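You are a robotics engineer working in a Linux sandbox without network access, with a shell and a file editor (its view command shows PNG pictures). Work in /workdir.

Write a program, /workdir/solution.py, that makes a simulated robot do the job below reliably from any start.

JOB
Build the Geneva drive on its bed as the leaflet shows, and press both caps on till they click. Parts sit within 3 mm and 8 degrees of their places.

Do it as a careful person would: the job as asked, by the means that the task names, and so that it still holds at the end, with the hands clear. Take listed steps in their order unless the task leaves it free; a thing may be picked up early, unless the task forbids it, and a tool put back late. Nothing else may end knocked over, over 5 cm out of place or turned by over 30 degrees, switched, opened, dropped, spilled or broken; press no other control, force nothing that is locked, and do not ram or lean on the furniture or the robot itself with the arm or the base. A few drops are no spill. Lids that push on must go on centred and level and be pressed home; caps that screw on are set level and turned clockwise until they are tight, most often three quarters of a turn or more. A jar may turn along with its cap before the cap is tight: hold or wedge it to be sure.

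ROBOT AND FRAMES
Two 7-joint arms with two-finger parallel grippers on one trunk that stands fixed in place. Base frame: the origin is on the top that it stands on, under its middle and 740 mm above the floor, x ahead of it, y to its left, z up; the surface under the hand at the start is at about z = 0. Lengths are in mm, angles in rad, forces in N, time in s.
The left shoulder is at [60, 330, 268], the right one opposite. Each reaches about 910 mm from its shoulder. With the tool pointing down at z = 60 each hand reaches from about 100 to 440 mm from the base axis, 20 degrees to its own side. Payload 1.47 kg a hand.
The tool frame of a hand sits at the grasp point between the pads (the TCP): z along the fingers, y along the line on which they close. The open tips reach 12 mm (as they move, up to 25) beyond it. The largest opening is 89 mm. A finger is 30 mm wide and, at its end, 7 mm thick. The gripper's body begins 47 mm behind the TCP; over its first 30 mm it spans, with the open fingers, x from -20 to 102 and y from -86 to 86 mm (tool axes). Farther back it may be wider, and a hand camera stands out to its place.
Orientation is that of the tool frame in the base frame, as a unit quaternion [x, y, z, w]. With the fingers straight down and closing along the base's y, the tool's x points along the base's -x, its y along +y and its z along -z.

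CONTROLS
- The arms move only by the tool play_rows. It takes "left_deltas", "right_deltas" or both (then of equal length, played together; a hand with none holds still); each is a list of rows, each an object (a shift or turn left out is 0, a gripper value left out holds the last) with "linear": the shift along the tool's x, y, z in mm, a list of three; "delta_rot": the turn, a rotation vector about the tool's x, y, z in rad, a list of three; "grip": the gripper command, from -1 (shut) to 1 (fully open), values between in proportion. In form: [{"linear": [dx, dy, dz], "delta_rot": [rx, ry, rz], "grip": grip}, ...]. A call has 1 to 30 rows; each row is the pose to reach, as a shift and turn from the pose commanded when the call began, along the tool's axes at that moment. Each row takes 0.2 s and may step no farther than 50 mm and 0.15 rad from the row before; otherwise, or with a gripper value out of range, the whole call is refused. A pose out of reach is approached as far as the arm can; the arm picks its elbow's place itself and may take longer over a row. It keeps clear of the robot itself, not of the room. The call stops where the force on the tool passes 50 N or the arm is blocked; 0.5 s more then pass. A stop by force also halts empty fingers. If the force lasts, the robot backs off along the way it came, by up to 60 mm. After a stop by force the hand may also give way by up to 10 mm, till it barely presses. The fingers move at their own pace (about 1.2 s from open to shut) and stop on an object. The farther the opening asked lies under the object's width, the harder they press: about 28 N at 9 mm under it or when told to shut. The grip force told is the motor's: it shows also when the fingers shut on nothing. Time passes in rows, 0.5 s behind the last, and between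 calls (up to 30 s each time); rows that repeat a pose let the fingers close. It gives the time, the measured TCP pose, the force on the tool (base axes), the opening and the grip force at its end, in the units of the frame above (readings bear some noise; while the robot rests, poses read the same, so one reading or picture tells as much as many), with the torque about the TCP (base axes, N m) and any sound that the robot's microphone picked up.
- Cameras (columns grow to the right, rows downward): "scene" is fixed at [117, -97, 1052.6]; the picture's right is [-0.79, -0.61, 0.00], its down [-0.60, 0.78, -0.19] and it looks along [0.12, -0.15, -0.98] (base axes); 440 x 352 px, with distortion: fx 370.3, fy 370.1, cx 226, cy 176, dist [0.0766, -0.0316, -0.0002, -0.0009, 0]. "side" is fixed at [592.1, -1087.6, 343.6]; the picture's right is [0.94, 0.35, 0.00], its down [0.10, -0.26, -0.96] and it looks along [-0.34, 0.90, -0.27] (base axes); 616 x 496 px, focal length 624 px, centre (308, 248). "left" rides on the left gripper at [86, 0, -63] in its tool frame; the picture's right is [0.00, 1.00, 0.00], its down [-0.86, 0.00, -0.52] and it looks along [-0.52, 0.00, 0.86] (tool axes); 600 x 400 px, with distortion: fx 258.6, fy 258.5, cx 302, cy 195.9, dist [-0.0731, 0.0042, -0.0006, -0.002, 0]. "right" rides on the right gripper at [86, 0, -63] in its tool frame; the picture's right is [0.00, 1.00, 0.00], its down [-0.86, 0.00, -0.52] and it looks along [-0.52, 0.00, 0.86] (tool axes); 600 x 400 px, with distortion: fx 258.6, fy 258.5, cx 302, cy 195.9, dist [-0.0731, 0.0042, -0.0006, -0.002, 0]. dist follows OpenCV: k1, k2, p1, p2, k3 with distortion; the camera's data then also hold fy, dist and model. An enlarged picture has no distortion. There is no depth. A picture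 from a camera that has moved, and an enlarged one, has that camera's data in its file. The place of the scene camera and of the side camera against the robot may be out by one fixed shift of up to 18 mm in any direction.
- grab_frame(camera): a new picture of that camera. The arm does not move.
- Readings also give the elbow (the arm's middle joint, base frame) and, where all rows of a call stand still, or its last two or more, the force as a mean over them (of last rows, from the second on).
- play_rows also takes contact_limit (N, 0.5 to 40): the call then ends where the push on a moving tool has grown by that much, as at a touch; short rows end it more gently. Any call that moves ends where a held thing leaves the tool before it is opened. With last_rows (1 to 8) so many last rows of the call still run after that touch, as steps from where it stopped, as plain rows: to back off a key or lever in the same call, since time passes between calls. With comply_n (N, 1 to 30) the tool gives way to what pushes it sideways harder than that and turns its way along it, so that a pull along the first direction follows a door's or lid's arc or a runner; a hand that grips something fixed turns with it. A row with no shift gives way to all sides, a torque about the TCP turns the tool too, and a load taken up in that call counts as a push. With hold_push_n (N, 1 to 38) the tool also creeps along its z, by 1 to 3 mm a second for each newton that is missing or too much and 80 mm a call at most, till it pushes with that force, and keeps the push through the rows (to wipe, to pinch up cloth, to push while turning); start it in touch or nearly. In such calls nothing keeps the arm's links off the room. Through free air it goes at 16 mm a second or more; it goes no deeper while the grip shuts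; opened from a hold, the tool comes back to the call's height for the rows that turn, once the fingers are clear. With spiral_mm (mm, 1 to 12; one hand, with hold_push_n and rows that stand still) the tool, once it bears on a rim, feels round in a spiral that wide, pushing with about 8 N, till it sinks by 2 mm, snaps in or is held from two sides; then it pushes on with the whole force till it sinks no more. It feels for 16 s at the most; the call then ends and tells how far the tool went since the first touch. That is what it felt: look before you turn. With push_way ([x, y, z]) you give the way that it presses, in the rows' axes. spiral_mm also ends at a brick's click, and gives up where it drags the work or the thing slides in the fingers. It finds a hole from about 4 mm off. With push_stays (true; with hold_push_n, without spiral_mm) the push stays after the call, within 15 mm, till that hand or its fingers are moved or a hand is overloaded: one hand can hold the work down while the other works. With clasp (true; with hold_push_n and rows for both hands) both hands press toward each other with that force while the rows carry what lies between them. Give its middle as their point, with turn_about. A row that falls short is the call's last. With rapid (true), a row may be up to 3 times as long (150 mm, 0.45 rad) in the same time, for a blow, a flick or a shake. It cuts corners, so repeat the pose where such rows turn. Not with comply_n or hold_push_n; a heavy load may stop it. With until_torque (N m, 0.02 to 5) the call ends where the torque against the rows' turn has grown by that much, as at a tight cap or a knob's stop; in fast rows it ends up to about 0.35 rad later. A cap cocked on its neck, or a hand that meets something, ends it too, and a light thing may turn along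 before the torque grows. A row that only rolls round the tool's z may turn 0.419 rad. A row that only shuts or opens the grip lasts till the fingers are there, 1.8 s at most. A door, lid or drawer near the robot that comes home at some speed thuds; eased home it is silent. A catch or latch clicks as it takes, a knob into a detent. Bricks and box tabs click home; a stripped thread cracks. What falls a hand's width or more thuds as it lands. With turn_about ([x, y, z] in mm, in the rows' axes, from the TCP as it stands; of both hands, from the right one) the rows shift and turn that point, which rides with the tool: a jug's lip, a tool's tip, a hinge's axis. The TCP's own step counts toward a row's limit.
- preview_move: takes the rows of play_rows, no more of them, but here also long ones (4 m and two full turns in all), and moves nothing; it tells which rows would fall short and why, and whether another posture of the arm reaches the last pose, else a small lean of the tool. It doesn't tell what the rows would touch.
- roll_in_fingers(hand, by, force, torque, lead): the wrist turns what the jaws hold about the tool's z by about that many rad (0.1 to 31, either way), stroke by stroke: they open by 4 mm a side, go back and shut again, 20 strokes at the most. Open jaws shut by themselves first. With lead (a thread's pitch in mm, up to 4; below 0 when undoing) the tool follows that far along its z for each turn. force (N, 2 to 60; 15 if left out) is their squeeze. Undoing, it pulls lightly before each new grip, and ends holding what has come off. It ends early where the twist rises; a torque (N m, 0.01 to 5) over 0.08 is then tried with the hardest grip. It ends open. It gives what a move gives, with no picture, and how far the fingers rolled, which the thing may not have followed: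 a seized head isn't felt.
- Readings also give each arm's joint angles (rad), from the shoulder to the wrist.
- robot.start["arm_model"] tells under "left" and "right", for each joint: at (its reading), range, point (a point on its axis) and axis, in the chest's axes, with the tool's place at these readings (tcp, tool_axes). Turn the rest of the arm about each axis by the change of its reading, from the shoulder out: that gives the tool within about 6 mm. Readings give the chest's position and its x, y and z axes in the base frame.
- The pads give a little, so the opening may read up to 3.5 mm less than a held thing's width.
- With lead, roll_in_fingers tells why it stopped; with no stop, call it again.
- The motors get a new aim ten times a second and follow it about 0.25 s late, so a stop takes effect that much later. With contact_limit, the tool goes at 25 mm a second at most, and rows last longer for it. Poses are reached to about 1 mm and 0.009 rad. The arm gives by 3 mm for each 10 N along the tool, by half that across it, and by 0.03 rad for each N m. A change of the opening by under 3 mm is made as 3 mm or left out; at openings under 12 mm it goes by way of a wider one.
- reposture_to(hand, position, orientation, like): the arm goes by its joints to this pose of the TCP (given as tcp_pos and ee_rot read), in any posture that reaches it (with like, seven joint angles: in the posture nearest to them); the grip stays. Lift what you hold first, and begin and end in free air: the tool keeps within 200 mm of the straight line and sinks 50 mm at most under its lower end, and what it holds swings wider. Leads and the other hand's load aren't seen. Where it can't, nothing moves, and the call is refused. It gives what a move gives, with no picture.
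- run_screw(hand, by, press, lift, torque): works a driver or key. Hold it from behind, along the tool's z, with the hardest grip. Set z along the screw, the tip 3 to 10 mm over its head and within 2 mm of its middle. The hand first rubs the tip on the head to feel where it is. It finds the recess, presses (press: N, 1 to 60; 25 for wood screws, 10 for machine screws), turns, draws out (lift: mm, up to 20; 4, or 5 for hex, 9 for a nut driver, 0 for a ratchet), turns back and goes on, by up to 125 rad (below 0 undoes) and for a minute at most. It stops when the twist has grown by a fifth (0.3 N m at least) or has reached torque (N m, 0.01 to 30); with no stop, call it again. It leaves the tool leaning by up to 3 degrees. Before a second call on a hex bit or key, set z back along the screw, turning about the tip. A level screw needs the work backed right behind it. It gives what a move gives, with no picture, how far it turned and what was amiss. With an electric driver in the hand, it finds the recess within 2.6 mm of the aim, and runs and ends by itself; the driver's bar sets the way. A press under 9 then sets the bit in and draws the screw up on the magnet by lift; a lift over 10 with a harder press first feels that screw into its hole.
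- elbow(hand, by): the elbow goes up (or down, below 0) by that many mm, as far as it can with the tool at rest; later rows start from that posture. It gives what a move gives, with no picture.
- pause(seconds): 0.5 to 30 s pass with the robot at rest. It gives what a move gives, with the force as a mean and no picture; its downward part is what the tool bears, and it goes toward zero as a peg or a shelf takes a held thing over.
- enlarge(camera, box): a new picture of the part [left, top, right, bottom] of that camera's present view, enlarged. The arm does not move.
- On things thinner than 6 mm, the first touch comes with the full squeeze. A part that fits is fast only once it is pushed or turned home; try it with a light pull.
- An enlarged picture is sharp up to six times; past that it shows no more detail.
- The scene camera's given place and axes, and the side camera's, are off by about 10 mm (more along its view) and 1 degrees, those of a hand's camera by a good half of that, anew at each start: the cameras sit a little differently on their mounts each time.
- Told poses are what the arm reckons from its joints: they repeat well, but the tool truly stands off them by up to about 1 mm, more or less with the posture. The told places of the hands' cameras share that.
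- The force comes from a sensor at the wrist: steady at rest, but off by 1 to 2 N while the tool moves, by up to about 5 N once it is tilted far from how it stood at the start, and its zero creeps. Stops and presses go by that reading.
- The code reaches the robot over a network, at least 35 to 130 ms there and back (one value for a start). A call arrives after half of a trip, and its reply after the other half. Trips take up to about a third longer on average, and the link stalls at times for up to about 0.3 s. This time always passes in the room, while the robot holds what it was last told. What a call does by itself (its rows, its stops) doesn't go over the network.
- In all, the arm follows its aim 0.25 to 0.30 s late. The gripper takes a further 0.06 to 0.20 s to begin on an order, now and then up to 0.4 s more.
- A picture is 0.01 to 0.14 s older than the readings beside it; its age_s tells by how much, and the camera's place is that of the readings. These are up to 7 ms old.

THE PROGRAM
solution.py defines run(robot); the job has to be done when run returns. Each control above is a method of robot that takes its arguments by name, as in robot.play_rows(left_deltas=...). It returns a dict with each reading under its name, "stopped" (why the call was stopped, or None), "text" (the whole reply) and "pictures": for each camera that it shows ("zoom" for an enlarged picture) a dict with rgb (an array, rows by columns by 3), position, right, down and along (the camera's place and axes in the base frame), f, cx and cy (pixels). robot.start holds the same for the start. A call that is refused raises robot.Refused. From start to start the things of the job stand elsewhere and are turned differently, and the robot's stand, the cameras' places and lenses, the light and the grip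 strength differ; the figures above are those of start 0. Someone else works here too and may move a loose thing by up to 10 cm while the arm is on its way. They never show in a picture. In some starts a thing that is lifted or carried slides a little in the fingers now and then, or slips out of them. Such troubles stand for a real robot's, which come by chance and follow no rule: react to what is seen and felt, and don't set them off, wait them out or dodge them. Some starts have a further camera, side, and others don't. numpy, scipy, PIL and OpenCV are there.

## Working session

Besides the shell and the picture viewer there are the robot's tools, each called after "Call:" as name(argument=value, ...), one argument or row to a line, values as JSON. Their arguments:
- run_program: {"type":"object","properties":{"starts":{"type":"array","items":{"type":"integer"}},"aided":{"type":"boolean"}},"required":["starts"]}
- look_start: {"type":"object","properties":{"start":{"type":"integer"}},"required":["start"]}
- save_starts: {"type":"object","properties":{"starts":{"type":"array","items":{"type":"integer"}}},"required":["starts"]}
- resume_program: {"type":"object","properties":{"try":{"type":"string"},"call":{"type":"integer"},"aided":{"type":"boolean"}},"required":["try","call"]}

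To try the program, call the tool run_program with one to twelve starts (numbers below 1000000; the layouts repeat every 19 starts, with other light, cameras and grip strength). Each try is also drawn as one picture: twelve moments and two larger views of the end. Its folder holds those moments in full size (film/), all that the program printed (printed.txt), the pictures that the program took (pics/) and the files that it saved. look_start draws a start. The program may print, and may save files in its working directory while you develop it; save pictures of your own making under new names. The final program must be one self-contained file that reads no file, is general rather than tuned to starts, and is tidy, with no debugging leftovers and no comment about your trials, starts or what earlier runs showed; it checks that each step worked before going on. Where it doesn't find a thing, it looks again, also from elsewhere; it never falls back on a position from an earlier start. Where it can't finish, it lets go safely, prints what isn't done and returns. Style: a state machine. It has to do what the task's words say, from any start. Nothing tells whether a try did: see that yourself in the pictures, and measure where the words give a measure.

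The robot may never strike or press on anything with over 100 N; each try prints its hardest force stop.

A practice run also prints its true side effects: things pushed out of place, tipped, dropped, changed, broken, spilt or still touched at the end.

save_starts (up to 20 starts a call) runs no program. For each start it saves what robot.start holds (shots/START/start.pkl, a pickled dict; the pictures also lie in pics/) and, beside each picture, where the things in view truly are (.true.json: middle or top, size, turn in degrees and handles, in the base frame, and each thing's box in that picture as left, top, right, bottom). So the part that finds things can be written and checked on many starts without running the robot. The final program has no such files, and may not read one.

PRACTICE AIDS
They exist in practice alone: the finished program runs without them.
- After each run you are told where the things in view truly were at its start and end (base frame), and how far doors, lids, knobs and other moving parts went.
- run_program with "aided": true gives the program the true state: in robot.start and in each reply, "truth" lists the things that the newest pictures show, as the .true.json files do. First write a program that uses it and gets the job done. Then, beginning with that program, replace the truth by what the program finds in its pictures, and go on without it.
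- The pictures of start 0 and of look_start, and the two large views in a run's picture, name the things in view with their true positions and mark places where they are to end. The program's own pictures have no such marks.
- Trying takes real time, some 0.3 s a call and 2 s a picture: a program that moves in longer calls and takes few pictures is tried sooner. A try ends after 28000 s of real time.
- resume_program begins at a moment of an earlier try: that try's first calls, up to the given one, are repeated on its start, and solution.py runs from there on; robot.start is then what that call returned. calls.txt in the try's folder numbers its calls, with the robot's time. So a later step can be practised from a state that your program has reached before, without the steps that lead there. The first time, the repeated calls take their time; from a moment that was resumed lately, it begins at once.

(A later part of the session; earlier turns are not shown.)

View /workdir/runs/042_start166/fit001.jpg

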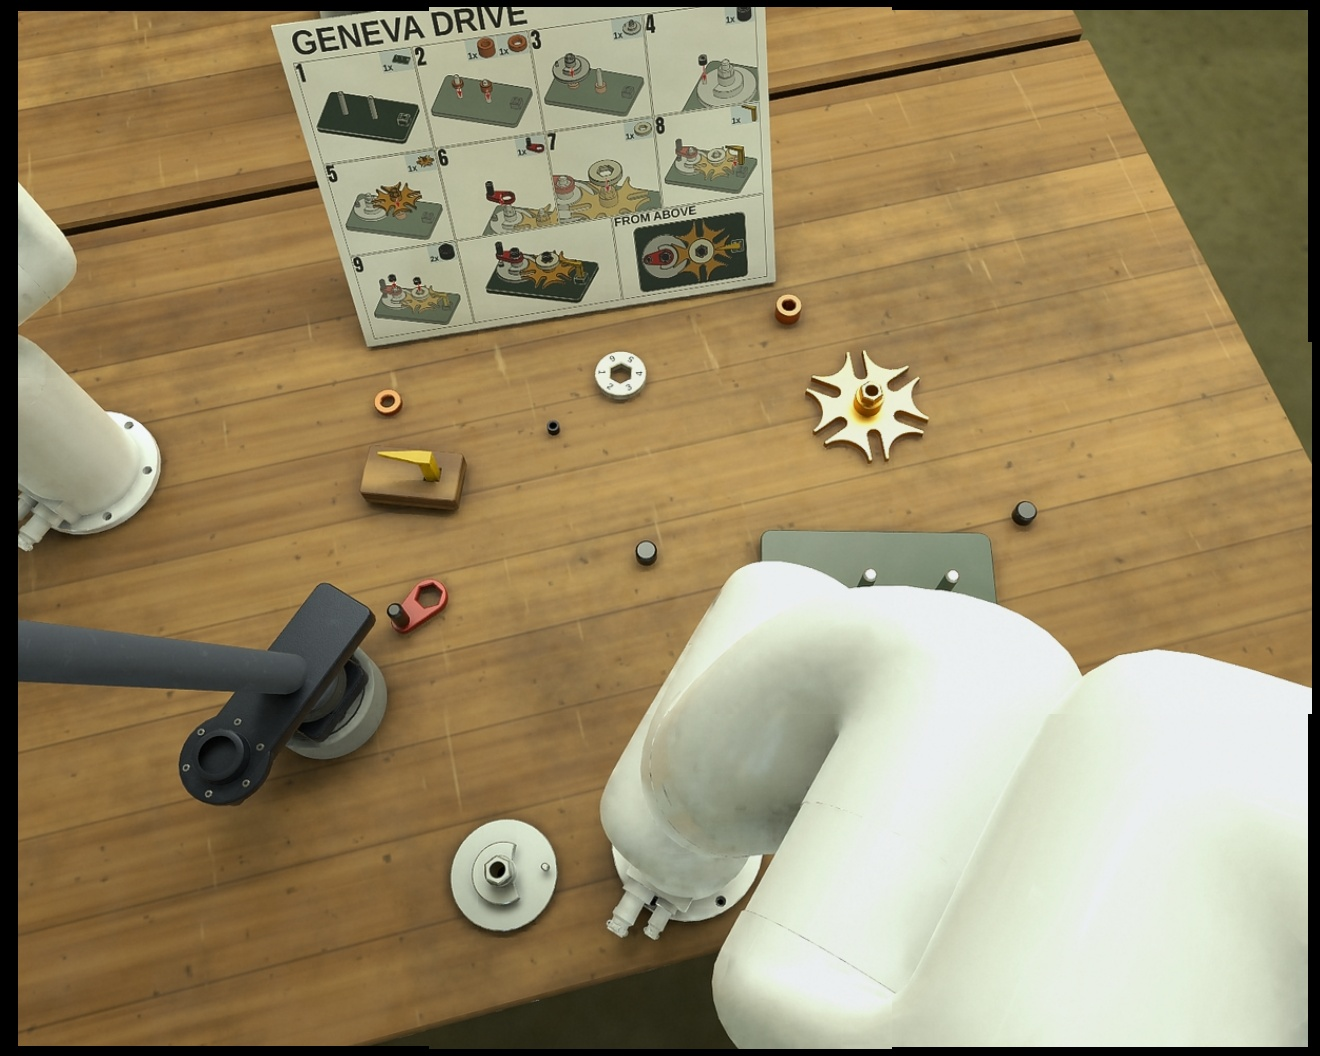

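```bash
cd /workdir; wc -l src/*.py; cat dev/wrap.py
```

```text
run 023 (aided, forced drops; starts 19,21,23,25,29,33,35,37): 0/8; collars symmetric not handled, forearm hit table at tilt 1.1
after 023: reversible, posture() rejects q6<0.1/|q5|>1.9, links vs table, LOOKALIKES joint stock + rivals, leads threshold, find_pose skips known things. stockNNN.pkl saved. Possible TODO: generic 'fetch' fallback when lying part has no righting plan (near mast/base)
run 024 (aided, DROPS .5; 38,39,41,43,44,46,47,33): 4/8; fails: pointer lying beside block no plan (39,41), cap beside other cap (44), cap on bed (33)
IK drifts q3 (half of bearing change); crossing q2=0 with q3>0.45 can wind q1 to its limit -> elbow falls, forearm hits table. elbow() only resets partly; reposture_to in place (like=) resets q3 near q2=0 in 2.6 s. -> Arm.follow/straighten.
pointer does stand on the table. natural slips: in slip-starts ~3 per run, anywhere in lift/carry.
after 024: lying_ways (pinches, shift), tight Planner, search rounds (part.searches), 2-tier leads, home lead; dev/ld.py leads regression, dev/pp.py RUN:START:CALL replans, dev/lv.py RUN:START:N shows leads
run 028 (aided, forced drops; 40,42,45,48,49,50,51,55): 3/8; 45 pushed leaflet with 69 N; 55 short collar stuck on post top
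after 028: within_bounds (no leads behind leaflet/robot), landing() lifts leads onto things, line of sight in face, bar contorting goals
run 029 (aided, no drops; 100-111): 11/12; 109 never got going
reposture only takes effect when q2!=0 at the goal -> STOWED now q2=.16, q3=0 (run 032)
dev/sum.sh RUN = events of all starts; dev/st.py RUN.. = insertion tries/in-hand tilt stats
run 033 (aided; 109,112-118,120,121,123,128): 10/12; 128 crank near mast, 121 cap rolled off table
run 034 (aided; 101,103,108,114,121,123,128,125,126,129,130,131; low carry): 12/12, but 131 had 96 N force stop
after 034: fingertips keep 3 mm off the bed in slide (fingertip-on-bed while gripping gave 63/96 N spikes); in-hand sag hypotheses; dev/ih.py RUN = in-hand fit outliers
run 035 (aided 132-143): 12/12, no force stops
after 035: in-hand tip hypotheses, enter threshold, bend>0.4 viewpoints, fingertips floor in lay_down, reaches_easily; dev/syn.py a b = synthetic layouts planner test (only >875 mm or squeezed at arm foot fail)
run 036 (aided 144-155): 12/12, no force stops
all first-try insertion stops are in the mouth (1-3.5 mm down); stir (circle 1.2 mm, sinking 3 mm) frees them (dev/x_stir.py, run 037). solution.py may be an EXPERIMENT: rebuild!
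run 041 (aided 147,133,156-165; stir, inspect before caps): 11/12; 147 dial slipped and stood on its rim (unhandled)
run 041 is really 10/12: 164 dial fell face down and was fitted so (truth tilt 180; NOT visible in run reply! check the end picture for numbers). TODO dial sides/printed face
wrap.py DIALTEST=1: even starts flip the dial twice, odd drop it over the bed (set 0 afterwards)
    20 src/00_head.py
   206 src/10_shapes.py
    45 src/15_parts.py
    75 src/17_kinds.py
    62 src/20_vision.py
    84 src/22_fit.py
    39 src/24_camera.py
   116 src/26_find.py
   117 src/30_arm.py
   123 src/32_move.py
   369 src/40_bench.py
   103 src/45_pilot.py
   224 src/50_look.py
   447 src/60_build.py
  2030 total


# ======== dev wrapper
import pickle, time, traceback
np.set_printoptions(precision=1, suppress=True, linewidth=250)
LOG = open("log.txt", "w"); SHOTS = []; CTX = dict(clock=0, call=0, truth=None, state="", B=None, n=0)
_print = print
def print(*a, **k):
    if k or not str(a[0])[:5].isupper(): _print(*a, **k)
def log(*a): print(f"{CTX['clock']:6.1f} #{CTX['call']}", *a, file=LOG, flush=True)
NM = {'bed':'drive bed','star wheel':'star wheel','crank wheel':'crank wheel','dial':'index dial','handle':'crank handle','pointer':'dial pointer','tall collar':'tall collar','short collar':'short collar','cap':'post cap','roller':'pin roller'}
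KNOWN = ("clock", "text", "pictures", "stopped", "truth", "chest position", "chest axes")
T0 = time.time()
def guard():
    if CTX["clock"] > 3000 or CTX["call"] > 2500 or time.process_time() > 1500: log("GUARD"); raise SystemError("dev guard")
def rel():
    B = CTX["B"]; p = B.bench.held
    if not p or CTX["state"] not in ("insert", "release", "align"): return ""
    pose = B.arm.tool_pose(CTX["r"]) @ p.local; d = pose[:3, 3] - p.home[:3, 3]
    return f"rel {d @ pointing_down(yaw_of(B.arm.pose)) * (1, 1, -1)} {np.degrees(rotvec(pose @ inv(B.goal())))}"
class Spy:
    def __init__(s, r): s._r = r; s.start = r.start; s.Refused = r.Refused
    def __getattr__(s, name):
        f = getattr(s._r, name)
        def call(**k):
            r = f(**k); guard(); CTX["call"] += 1; CTX["r"] = r; CTX["clock"] = r.get("clock", CTX["clock"])
            if r.get("truth"): CTX["truth"] = r["truth"]
            if name == "enlarge": return r
            if name == "preview_move":
                if "fall short" in r["text"]: log("   PREV", r["text"][r["text"].find("("):][:150])
                return r
            h = k.get("hand") or ("left" if "left_deltas" in k else "right" if "right_deltas" in k else CTX["B"].arm.side)
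            rows = k.get(h + "_deltas", [])
            extra = {a: b for a, b in r.items() if a not in KNOWN and not a.startswith(("left_", "right_")) and "allow a turn" not in a}
            opts = {a: b for a, b in k.items() if "deltas" not in a and a not in ("hand", "position", "orientation", "like", "push_way")}
            g = lambda key: np.array(r.get(h + key, []))
            log("  ", name[:4], h[0], len(rows), np.array(rows[-1]["linear"]) if rows else "", opts or "", "p", g("_tcp_pos"), "F", g("_mean force") if h + "_mean force" in r else g("_ft_force"), "T", g("_ft_torque") * 100, "o", g("_opening"), f"q {g('_joint angles')[:6]}" if abs(g("_joint angles")[[2, 4]]).max() > 0.6 else "", (r.get("stopped") or "").replace("; the commanded pose is now the measured one", "").replace("the force on the tool changed by as much as was asked", "LIMIT"), {a: b for a, b in extra.items() if "stopped" not in a} or "", rel())
            return r
        return call
def truth_err(kind, pose):
    T = [t for t in CTX["truth"] or [] if t["name"] == NM.get(kind.name)]
    if not T: return ""
    m = apply(pose, kind.shape.middle); t = min(T, key=lambda t: norm(m - t["centre"]))
    dy = np.degrees(wrap(yaw_of(pose) - np.radians(t["yaw"]) - np.pi * (kind in (CRANK_KIND, HANDLE_KIND)), kind.period)) if kind.period else 0
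    return f"err {m - t['centre']} {dy:.1f} tilt {t['tilt']}"
def keep(view, kind, pose, p, sc, others, a, k):
    CTX["n"] += 1
    im = np.ascontiguousarray(np.clip(view.rgb, 0, 255).astype(np.uint8)[:, :, ::-1]); raw = cv2.imencode(".png", im)[1]
    for q in view.edges(kind.shape, p, 6, others)[1]: cv2.circle(im, tuple(np.round(q * 16).astype(int)), 14, (0, 255, 0), -1, cv2.LINE_AA, 4)
    cv2.putText(im, f"{CTX['n']} {CTX['state']} {kind.name} {sc:.2f}", (5, 22), 0, 0.75, (255, 255, 0), 2); cv2.imwrite(f"fit{CTX['n']:03d}.jpg", im)
    B = CTX["B"]
    pickle.dump(dict(raw=raw, cam=view.pose, f=view.f, centre=view.centre, kind=kind.name, start=pose, pose=p, args=a, kw=k, state=CTX["state"], truth=CTX["truth"], tool=B.arm.pose if B.arm else None, opening=B.arm.opening if B.arm else None,
                     others=[(next((n for n, v in globals().items() if v is s and n.isupper()), "FINGERS"), at) for s, at in others]), open(f"fit{CTX['n']:03d}.pkl", "wb"))
_match = match
def match(view, kind, pose, others, *a, **k):
    t = time.process_time(); sc, p = _match(view, kind, pose, others, *a, **k)
    log(f"  fit{CTX['n'] + 1} {kind.name} {sc:.2f} moved", apply(p, kind.shape.middle) - apply(pose, kind.shape.middle), np.degrees(rotvec(p @ inv(pose))), truth_err(kind, p), f"{time.process_time() - t:.1f}s")
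    keep(view, kind, pose, p, sc, others, a, k)
    return sc, p
_find_pose = find_pose
def tr(kind): return [(q["centre"], q["tilt"]) for q in CTX["truth"] or [] if q["name"] == NM[kind.name]]
def pack(view): return dict(raw=cv2.imencode(".jpg", np.ascontiguousarray(np.clip(view.rgb, 0, 255).astype(np.uint8)[:, :, ::-1]), [cv2.IMWRITE_JPEG_QUALITY, 98])[1], cam=view.pose, f=view.f, centre=view.centre)
def named(others): return [(next((n for n, v in globals().items() if v is s and n.isupper()), "FINGERS"), at) for s, at in others]
def find_pose(looks, kind, near, reach):
    place = apply(near, kind.shape.middle); t = time.process_time(); sc, p = _find_pose(looks, kind, near, reach)
    for view, others in looks: keep(view, kind, flat(*place - kind.shape.middle), p, sc, others, (reach,), {})
    pickle.dump(dict(last=CTX["n"], count=len(looks), place=place, reach=reach, kind=kind.name, truth=CTX["truth"]), open(f"exam{CTX['n']:03d}.pkl", "wb"))
    log(f"  POSE{CTX['n']} {kind.name} {sc:.2f}", "at", apply(p, kind.shape.middle), f"tilt {np.degrees(np.arccos(p[2, 2].clip(-1, 1))):.0f}", "true", tr(kind), f"{time.process_time() - t:.1f}s")
    return sc, p
_leads = leads
def leads(bench, view, part):
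    r = _leads(bench, view, part); log(f"  LEADS{CTX['n']}", part.kind.name, "last", part.last_place[:2].round(), " ".join(f"{s:.2f}{p[:2].round()}" for s, p in r), "true", tr(part.kind))
    pickle.dump(dict(**pack(view), truth=CTX["truth"], part=bench.parts.index(part), last=part.last_place, state=snapshot(bench)), open(f"wide{CTX['n']:03d}.pkl", "wb"))
    return r
def snapshot(bench):
    return dict(things=[(t.pose if t.known else None, t.doubt, t.fitted, t.handled, t.strayed, t.missed_at) for t in (bench.bed, bench.block, bench.leaflet, *bench.parts)], arms=[(a.pose, a.joints, a.opening) for a in bench.arms])
_plan = Planner.plan
def plan(self):
    t = time.process_time(); r = _plan(self)
    if r is None or not r.final:
        log("  PLAN", None if r is None else f"stage pick tilt {np.degrees(np.arccos(-(self.part.pose @ r.grasp)[2, 2].clip(-1, 1))):.0f} end tilt {np.degrees(np.arccos(-(r.goal @ r.grasp)[2, 2].clip(-1, 1))):.0f} part {np.degrees(np.arccos(r.goal[2, 2].clip(-1, 1))):.0f}", f"{time.process_time() - t:.1f}s")
        pickle.dump(dict(part=self.bench.parts.index(self.part), state=snapshot(self.bench)), open(f"plan{CTX['call']:04d}.pkl", "wb"))
    return r
Planner.plan = plan
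DROPS = 0
if DROPS:
    MOST_STEPS = 900
    _carry = Builder.carry; DONE = set()
    def carry(self):
        part, arm = self.part, self.arm
        rng = np.random.default_rng([int(abs(self.bench.bed.pose[0, 3]) * 100), self.bench.parts.index(part)])
        if part in DONE or rng.random() > DROPS * (2 if part.kind in (POINTER_KIND, CAP_KIND, HANDLE_KIND) else 0.7): return _carry(self)
        DONE.add(part)
        goal = self.tool_for(self.goal(), self.bench.cruise + 10 - part.home[2, 3])
        way = next(self.bench.room(arm).routes(goal, arm.opening, part), [])
        share = rng.choice([0, rng.random()])
        arm.play(way[:int(len(way) * share)])
        big = part.kind in (STAR_KIND, CRANK_KIND, DIAL_KIND)
        tilt = rng.uniform(0, 0.3 if big else 0.8); a = rng.uniform(0, TAU)
        to = nudged(arm.pose, np.r_[0, 0, 10, tilt * np.cos(a), tilt * np.sin(a), 0], part.middle)
        if self.bench.room(arm).gap(to, arm.opening + 10, part) > 3 and self.bench.room(arm).reaches(to): arm.move(to)
        arm.grip(arm.opening + 14); log("  DROP", part.kind.name, f"{share:.2f} {tilt:.2f}", part.middle)
        raise Trouble("dropped for a test")
    Builder.carry = carry
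DIALTEST = 1
if DIALTEST:
    import os
    MODE = int(os.getcwd().split("start")[-1]) % 2; FL = dict(done=False)
    _figures = figures_seen; _carry2 = Builder.carry
    def figures_seen(view, pose):
        if any(t[1] > 170 for t in tr(DIAL_KIND)): FL["done"] = True
        return _figures(view, pose) * (-1 if MODE == 0 and not FL["done"] else 1)
    def carry(self):
        part, arm = self.part, self.arm
        if MODE == 0 or part.kind is not DIAL_KIND or FL.get("dropped"): return _carry2(self)
        FL["dropped"] = True; rng = np.random.default_rng(int(abs(self.bench.bed.pose[0, 3]) * 100))
        self.pilot.rise(arm); a = rng.uniform(0, TAU)
        self.pilot.travel(arm, shifted(self.tool_for(self.goal(), self.bench.cruise + 10 - part.home[2, 3]), rng.uniform(12, 45) * np.array([np.cos(a), np.sin(a), 0])))
        arm.grip(arm.opening + 14); log("  DROP", part.kind.name, part.middle)
        raise Trouble("dropped for a test")
    Builder.carry = carry
_fit_mount = fit_mount
def fit_mount(*a):
    r = _fit_mount(*a); log("  mount", r[0][:3, 3], np.degrees(rotvec(r[0])), "misfit", r[2], truth_err(BED_KIND, r[1])); return r
_take_stock = take_stock
def take_stock(bench, view, wanted, doubt):
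    before = snapshot(bench); old = {t: t.local for t in wanted}; _take_stock(bench, view, wanted, doubt); wanted = [t for t in wanted if t.local is None or t.local is not old[t]]; CTX["n"] += 1; cv2.imwrite(f"fit{CTX['n']:03d}.jpg", np.clip(view.rgb, 0, 255).astype(np.uint8)[:, :, ::-1])
    pickle.dump(dict(**pack(view), truth=CTX["truth"], doubt=doubt, wanted=len(old), state=before), open(f"stock{CTX['n']:03d}.pkl", "wb"))
    log(f"  stock{CTX['n']}", "; ".join(t.kind.name + " " + (truth_err(t.kind, t.pose)[4:].replace(" tilt 0", "") or str(t.middle) if t.known else "MISSING " + str([(q["centre"], q["tilt"]) for q in CTX["truth"] or [] if q["name"] == NM[t.kind.name]])) for t in wanted))
def traced(name):
    f = getattr(Builder, name)
    def g(self):
        CTX["state"] = name; CTX["B"] = self
        extra = ""
        if name == "approach": extra = f"{self.plan.arm.side} pick {self.plan.arm.linkage.polar(self.part.pose @ self.plan.grasp)[[1, 3, 5]] * (1, 57.3, 57.3)} place {self.plan.arm.linkage.polar(self.plan.goal @ self.plan.grasp)[[1, 3]] * (1, 57.3)}"
        log(name.upper(), self.part.kind.name if self.part else "", extra)
        try: return f(self)
        except Exception as e: log("!!", type(e).__name__, e); raise
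    setattr(Builder, name, g)
for s in State:
    traced(s.name.lower())
_run = run
def run(robot):
    CTX["truth"] = robot.start.get("truth"); _run(Spy(robot)); log("END", time.process_time())
```

```bash
cd /workdir; cat src/50_look.py
```

```text
# ------------------------------------------------------------------ looking


def screens(bench, arm, thing):
    """What may hide a thing from an arm's camera."""
    near = [other for other in (bench.bed, bench.block, *bench.parts)
            if other.known and other is not thing and norm(other.middle - thing.middle) < other.shape.radius + thing.shape.radius + 60]
    return [(fingers_shape(round(arm.opening)), arm.pose)] + [(other.shape, other.pose) for other in near]


def surroundings(shape, pose, reach):
    corners = apply(pose, shape.corners)
    return np.vstack([corners + step for step in reach * np.array([(1, 0, 0), (-1, 0, 0), (0, 1, 0), (0, -1, 0)])])


def weigh_range(view, shape, seen, expected, slack):
    """Moves a fitted pose along the line of sight toward the expected one, as a thing's size tells its range only roughly."""
    middle = apply(seen, shape.middle)
    ray, error = middle - view.eye, middle - apply(expected, shape.middle)
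    weighed = ray / np.square(slack[:3])
    return shifted(seen, -ray * (weighed @ error) / (weighed @ ray + (shape.radius / 0.2) ** 2))


def upsets(view, middle, slack):
    """Shifts and turns to start a fit from: a held part may have sagged or tipped, another may be nearer or farther."""
    if slack == IN_HAND:
        return [np.r_[0, 0, -sag, tip * view.pose[:3, 0]] for sag, tip in product((0, 6, 12), (0, 0.25, -0.25, 0.5, -0.5))]
    return [np.r_[step * slack[2] * unit(view.eye - middle), 0, 0, 0] for step in (np.linspace(-1.8, 1.8, 5) if slack[2] > 3 else [0])]


def figures_seen(view, pose):
    """Above zero if the upper face of a dial in this pose shows its figures, below if it is blank; zero if it faces away."""
    rings = np.array([arc(0, 0, radius, 0, TAU, 0.025) for radius in range(15, 22)])
    pixels = view.project(apply(pose, np.dstack([rings, np.full(rings.shape[:2], 10)])))
    tone = cv2.remap(view.tone, pixels.astype(np.float32), None, cv2.INTER_LINEAR).mean(2)
    strokes = np.minimum(np.roll(tone, 5, 1), np.roll(tone, -5, 1)) - tone > 0.2
    return (strokes.mean() - 0.015) * max(unit(view.eye - pose[:3, 3]) @ pose[:3, 2] - 0.15, 0)


def match(view, kind, pose, others, reach, turn, slack=RESTING):
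    """The best fit of a thing within reach mm and turn rad of a pose, as (score, pose)."""
    shape, middle, turn = kind.shape, apply(pose, kind.shape.middle), min(turn, kind.period / 2)
    turns = np.linspace(-turn, turn, 2 * round(turn / 0.06) + 1) if turn > 0.03 else [0]

    def fitted(start):
        end = refine(view, shape, start, slack, others)
        return support(view, shape, end, others), end

    def merit(fit):
        return fit[0] - 0.06 * (norm(apply(fit[1], shape.middle) - middle) / max(reach, 2.5)) ** 2

    poses = [nudged(turned(pose, yaw), step, middle) for yaw in turns for step in upsets(view, middle, slack)]
    starts = [start for _, start in sweep(view, shape, poses, reach, others, 55)[:3]]
    coarse = view.reduced(int(np.clip(shape.radius * view.scale(pose[:3, 3]) / 50, 1, 4)))
    starts += [refine(coarse, shape, start, slack, others) for start in starts[:2]]
    best = max(map(fitted, [pose, *starts]), key=merit)
    if len(turns) > 1 and kind is not BED_KIND:
        centred = frame(best[1][:3, 3], pose[:3, :3])
        starts = [turned(centred, yaw) for yaw in np.arange(-turn, turn, 0.03)]
        starts.sort(key=lambda start: -support(coarse, shape, start, others))
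        best = max([best, *map(fitted, starts[:2])], key=merit)
    if kind is DIAL_KIND and figures_seen(view, best[1]) < 0:
        return 0.0, pose
    return best[0], weigh_range(view, shape, best[1], pose, slack)


def locate(bench, arm, thing, reach, turn=0.0, slack=RESTING):
    """Looks closely at a thing and corrects its pose; tells whether it is there."""
    view = arm.camera.close_up(surroundings(thing.shape, thing.pose, reach + 6))
    score, pose = match(view, thing.kind, thing.pose, screens(bench, arm, thing), reach, turn, slack)
    if score > 0.45:
        thing.put(pose, thing.carrier)
    return score > 0.45


def leaning(down):
    """The least turn that makes a direction point down."""
    axis = np.cross(down, FOOT)
    return spin(np.arctan2(norm(axis), np.dot(down, FOOT)) * (unit(axis) if axis.any() else np.array([0, 1, 0])))


def closed_in(view, shape, pose):
    """A rough pose drawn to the edges in a view."""
    coarse = view.reduced(int(np.clip(shape.radius * view.scale(pose[:3, 3]) / 35, 1, 6)))
    for picture in (coarse, coarse, view):
        pose = refine(picture, shape, pose, TUMBLED)
    return pose


def guesses(view, kind, place, reach):
    """The likeliest poses of a part that lies anyhow near a place, as one view has them."""
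    shape, pixel, level = kind.shape, view.project(place), max(place[2] - 10, 10)

    def swept(downs, floor, step, size):
        poses = []
        for down in downs:
            stance = shape.standing(leaning(down))
            x, y, _ = view.on_plane(pixel, floor + apply(stance, shape.middle)[2])[0]
            poses += [flat(x, y, floor, yaw) @ stance for yaw in (kind.turns(step) if down in (FOOT, TOP) else np.arange(0, TAU, step))]
        return [pose for _, pose in sweep(view, shape, poses, reach, (), size)]

    slants = [(np.sin(lean) * np.cos(way), np.sin(lean) * np.sin(way), -np.cos(lean))
              for lean in np.arange(0.3, np.pi if kind.sides else 1, 0.35) for way in kind.turns(0.35 / np.sin(lean))]
    starts = [pose for down in (FOOT, *kind.sides) for rise in (-10, 8, 30) for pose in swept([down], level + rise, 0.1, 30)[:2]]
    poses = [closed_in(view, shape, pose) for pose in starts + swept(slants, level, 0.2, 16)[:50]]
    poses.sort(key=lambda pose: (0.4 - support(view, shape, pose)) * len(view.edges(shape, pose, 4)[0]))
    return [pose for k, pose in enumerate(poses) if all(abs(pose - other)[:3, 2].max() > 0.1 for other in poses[:k])][:5] + poses[1:3]


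def triangulate(views, shape, poses):
    """One pose from those that several views give."""
    middles = np.array([apply(pose, shape.middle) for pose in poses])
    across = np.array([np.eye(3) - 0.99 * np.outer(ray, ray) for ray in unit(middles - [view.eye for view in views])])
    middle = np.linalg.solve(across.sum(0), np.einsum("kij,kj", across, middles))
    rotation = Rotation.from_matrix([pose[:3, :3] for pose in poses]).mean().as_matrix()
    return frame(middle - rotation @ shape.middle, rotation)


def find_pose(looks, kind, near, reach):
    """The best fit to several (view, screens) of a part that lies anyhow near a pose, as (score, pose)."""
    shape, views, fits = kind.shape, [view for view, _ in looks], []
    for pose in [near] + [pose for view in views for pose in guesses(view, kind, apply(near, shape.middle), reach)]:
        pose = triangulate(views, shape, [closed_in(view, shape, sweep(view, shape, [pose], reach, (), 25)[0][1]) for view in views])
        for _ in range(2):
            seen = [refine(view, shape, pose, SETTLED, others) for view, others in looks]
            pose = triangulate(views, shape, seen)
        backed, shown, whole = np.sum([np.array([support(view, shape, at, others), 1, 0]) * len(view.edges(shape, at, 4, others)[0])
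                                       + (0, 0, len(view.edges(shape, at, 4)[0])) for (view, others), at in zip(looks, seen)], axis=0)
        if all(norm(apply(pose, shape.middle) - apply(at, other.middle)) > 9 for other, at in looks[0][1]):
            fits.append((backed - 0.4 * max(shown, whole / 2), backed / max(shown, whole / 2, 1), pose))
    _, score, pose = max(fits, key=itemgetter(0), default=(0, 0, near))
    pose = max(pose @ kind.flips, key=lambda pose: pose[2, 2])
    if kind is DIAL_KIND:
        pose = max(pose, pose @ kind.turned_over, key=lambda pose: sum(figures_seen(view, pose) for view in views))
    if abs(pose[2, 2]) > 0.997:
        pose = nudged(pose, np.r_[0, 0, 0, rotvec(leaning(-pose[:3, 2] * np.sign(pose[2, 2])))], apply(pose, shape.middle))
    return score, shifted(pose, (0, 0, -shape.lowest(pose) * (shape.lowest(pose) < 6)))


def chart_of(bench, view):
    """A wide picture's chart, without the robot."""
    chart = Chart(view, np.vstack([MAST] + [arm.balls(arm.joints) for arm in bench.arms]))
    for arm in bench.arms:
        for prism in fingers_shape(round(arm.opening)).prisms:
            chart.cover(Shape(prism), arm.pose)
    return chart


def leads(bench, view, part):
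    """Where to look for a strayed part, as (strength, place): where a wide picture has its shape or colour, and where it fell."""
    chart, (inner, outer) = chart_of(bench, view), part.kind.spot
    kind = replace(part.kind, spot=(min(inner, 7) if part.kind.sides else inner, outer), rest=0)
    likeness = chart.likeness(kind.tint)
    if bench.leaflet.known:
        chart.cover(LEAFLET, bench.leaflet.pose @ LEAFLET_LEAN)
    pieces = [(prism, thing.pose) for thing in bench.things([bench.block] * (part.kind is POINTER_KIND)) for prism in thing.shape.prisms]
    for prism, pose in [piece for piece in pieces if chart.sample(likeness, apply(piece[1], piece[0].top_points(3))).mean() > 0.4]:
        chart.cover(Shape(prism), pose)
    found = [(0.55 * strength, place) for strength, place in chart.spots(kind, likeness, 6)]
    for prism, pose in pieces:
        chart.cover(Shape(prism), pose)
    chart.cover_beyond()
    found += chart.spots(kind, likeness, 6)
    found += [(score + 0.3, apply(pose, part.shape.middle)) for score, pose in chart.candidates(part.kind) if score > 0.53]
    below = bench.landing(np.r_[part.last_place[:2], 10], np.r_[part.last_place[:2], 200])
    return [(strength, bench.landing(place, view.eye)) for strength, place in found] + [(0.5 if below[2] > 10 else 0.3, below)]


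def take_stock(bench, view, wanted, doubt):
    """Searches a wide picture for the wanted things, and for loose ones that are no longer where they were."""
    chart = chart_of(bench, view)
    if not bench.leaflet.known or bench.leaflet.doubt > doubt + 4:
        score, pose = chart.leaflet()
        if score > 1.1:
            bench.leaflet.put(pose, doubt=doubt + 4)
    if bench.leaflet.known:
        chart.cover(LEAFLET, bench.leaflet.pose @ LEAFLET_LEAN)
    for thing in bench.things():
        if thing in wanted and chart.is_bare(thing.shape, thing.pose):
            thing.forget()
        else:
            chart.cover(thing.shape, thing.pose)
    for kinds in SEARCH_ORDER:
        offers = [(score, thing, pose) for thing in wanted if thing.kind in kinds and not thing.known
                  for score, pose in chart.candidates(thing.kind) if score > 0.53]
        for _, thing, pose in sorted(offers, key=lambda offer: -offer[0]):
            middle = apply(pose, thing.shape.middle)
            if not thing.known and chart.sample(chart.seen, middle) and thing.misses(middle) < 2:
                thing.put(pose, doubt=doubt)
                chart.cover(thing.shape, pose)
                bench.ground.append(middle[:2])
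                if thing.kind is POINTER_KIND and not thing.handled:
                    bench.block.put(shifted(pose, (0, 0, -thing.kind.rest)), doubt=doubt)
                    chart.cover(BLOCK, bench.block.pose)


def align_scene(bench, camera, view):
    """Corrects the scene camera's place by the bed, whose pose is known well; tells whether that worked."""
    others = [(thing.shape, thing.pose) for thing in bench.parts if thing.fitted]
    score, pose = match(view, BED_KIND, bench.bed.pose, others, 60, 0.06, (15, 15, 12, 0.015, 0.015, 0.03))
    if score < 0.45:
        return False
    step = inv(view.pose) @ bench.bed.pose @ inv(pose) @ view.pose
    view.pose, camera.fix = view.pose @ step, camera.fix @ step
    return True


def fit_mount(sightings, bed):
    """From pairs of a told camera place and the bed's pose before that camera: the camera's fix, the bed's pose, each misfit."""
    marks = np.vstack([np.c_[rectangle(200, 120), np.full(4, 15)], [(CRANK_POST, 0, 76), (STAR_POST, 0, 76)]])
    trust = np.r_[np.full(3, 0.2), np.full(3, 80), np.array([1, 1, 100]) / (0.7 + bed.doubt)]

    def unpack(figures):
        return frame(figures[:3], spin(figures[3:6])), bed.pose @ flat(figures[6], figures[7], 0, figures[8])

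    def errors(figures):
        fix, place = unpack(figures)
        return np.array([apply(told @ fix @ seen, marks) - apply(place, marks) for told, seen in sightings])

    best = least_squares(lambda figures: np.r_[errors(figures).ravel(), figures * trust], np.zeros(9),
                         x_scale=[1, 1, 1, 0.005, 0.005, 0.005, 1, 1, 0.005]).x
    return *unpack(best), np.abs(errors(best)).max((1, 2))
```

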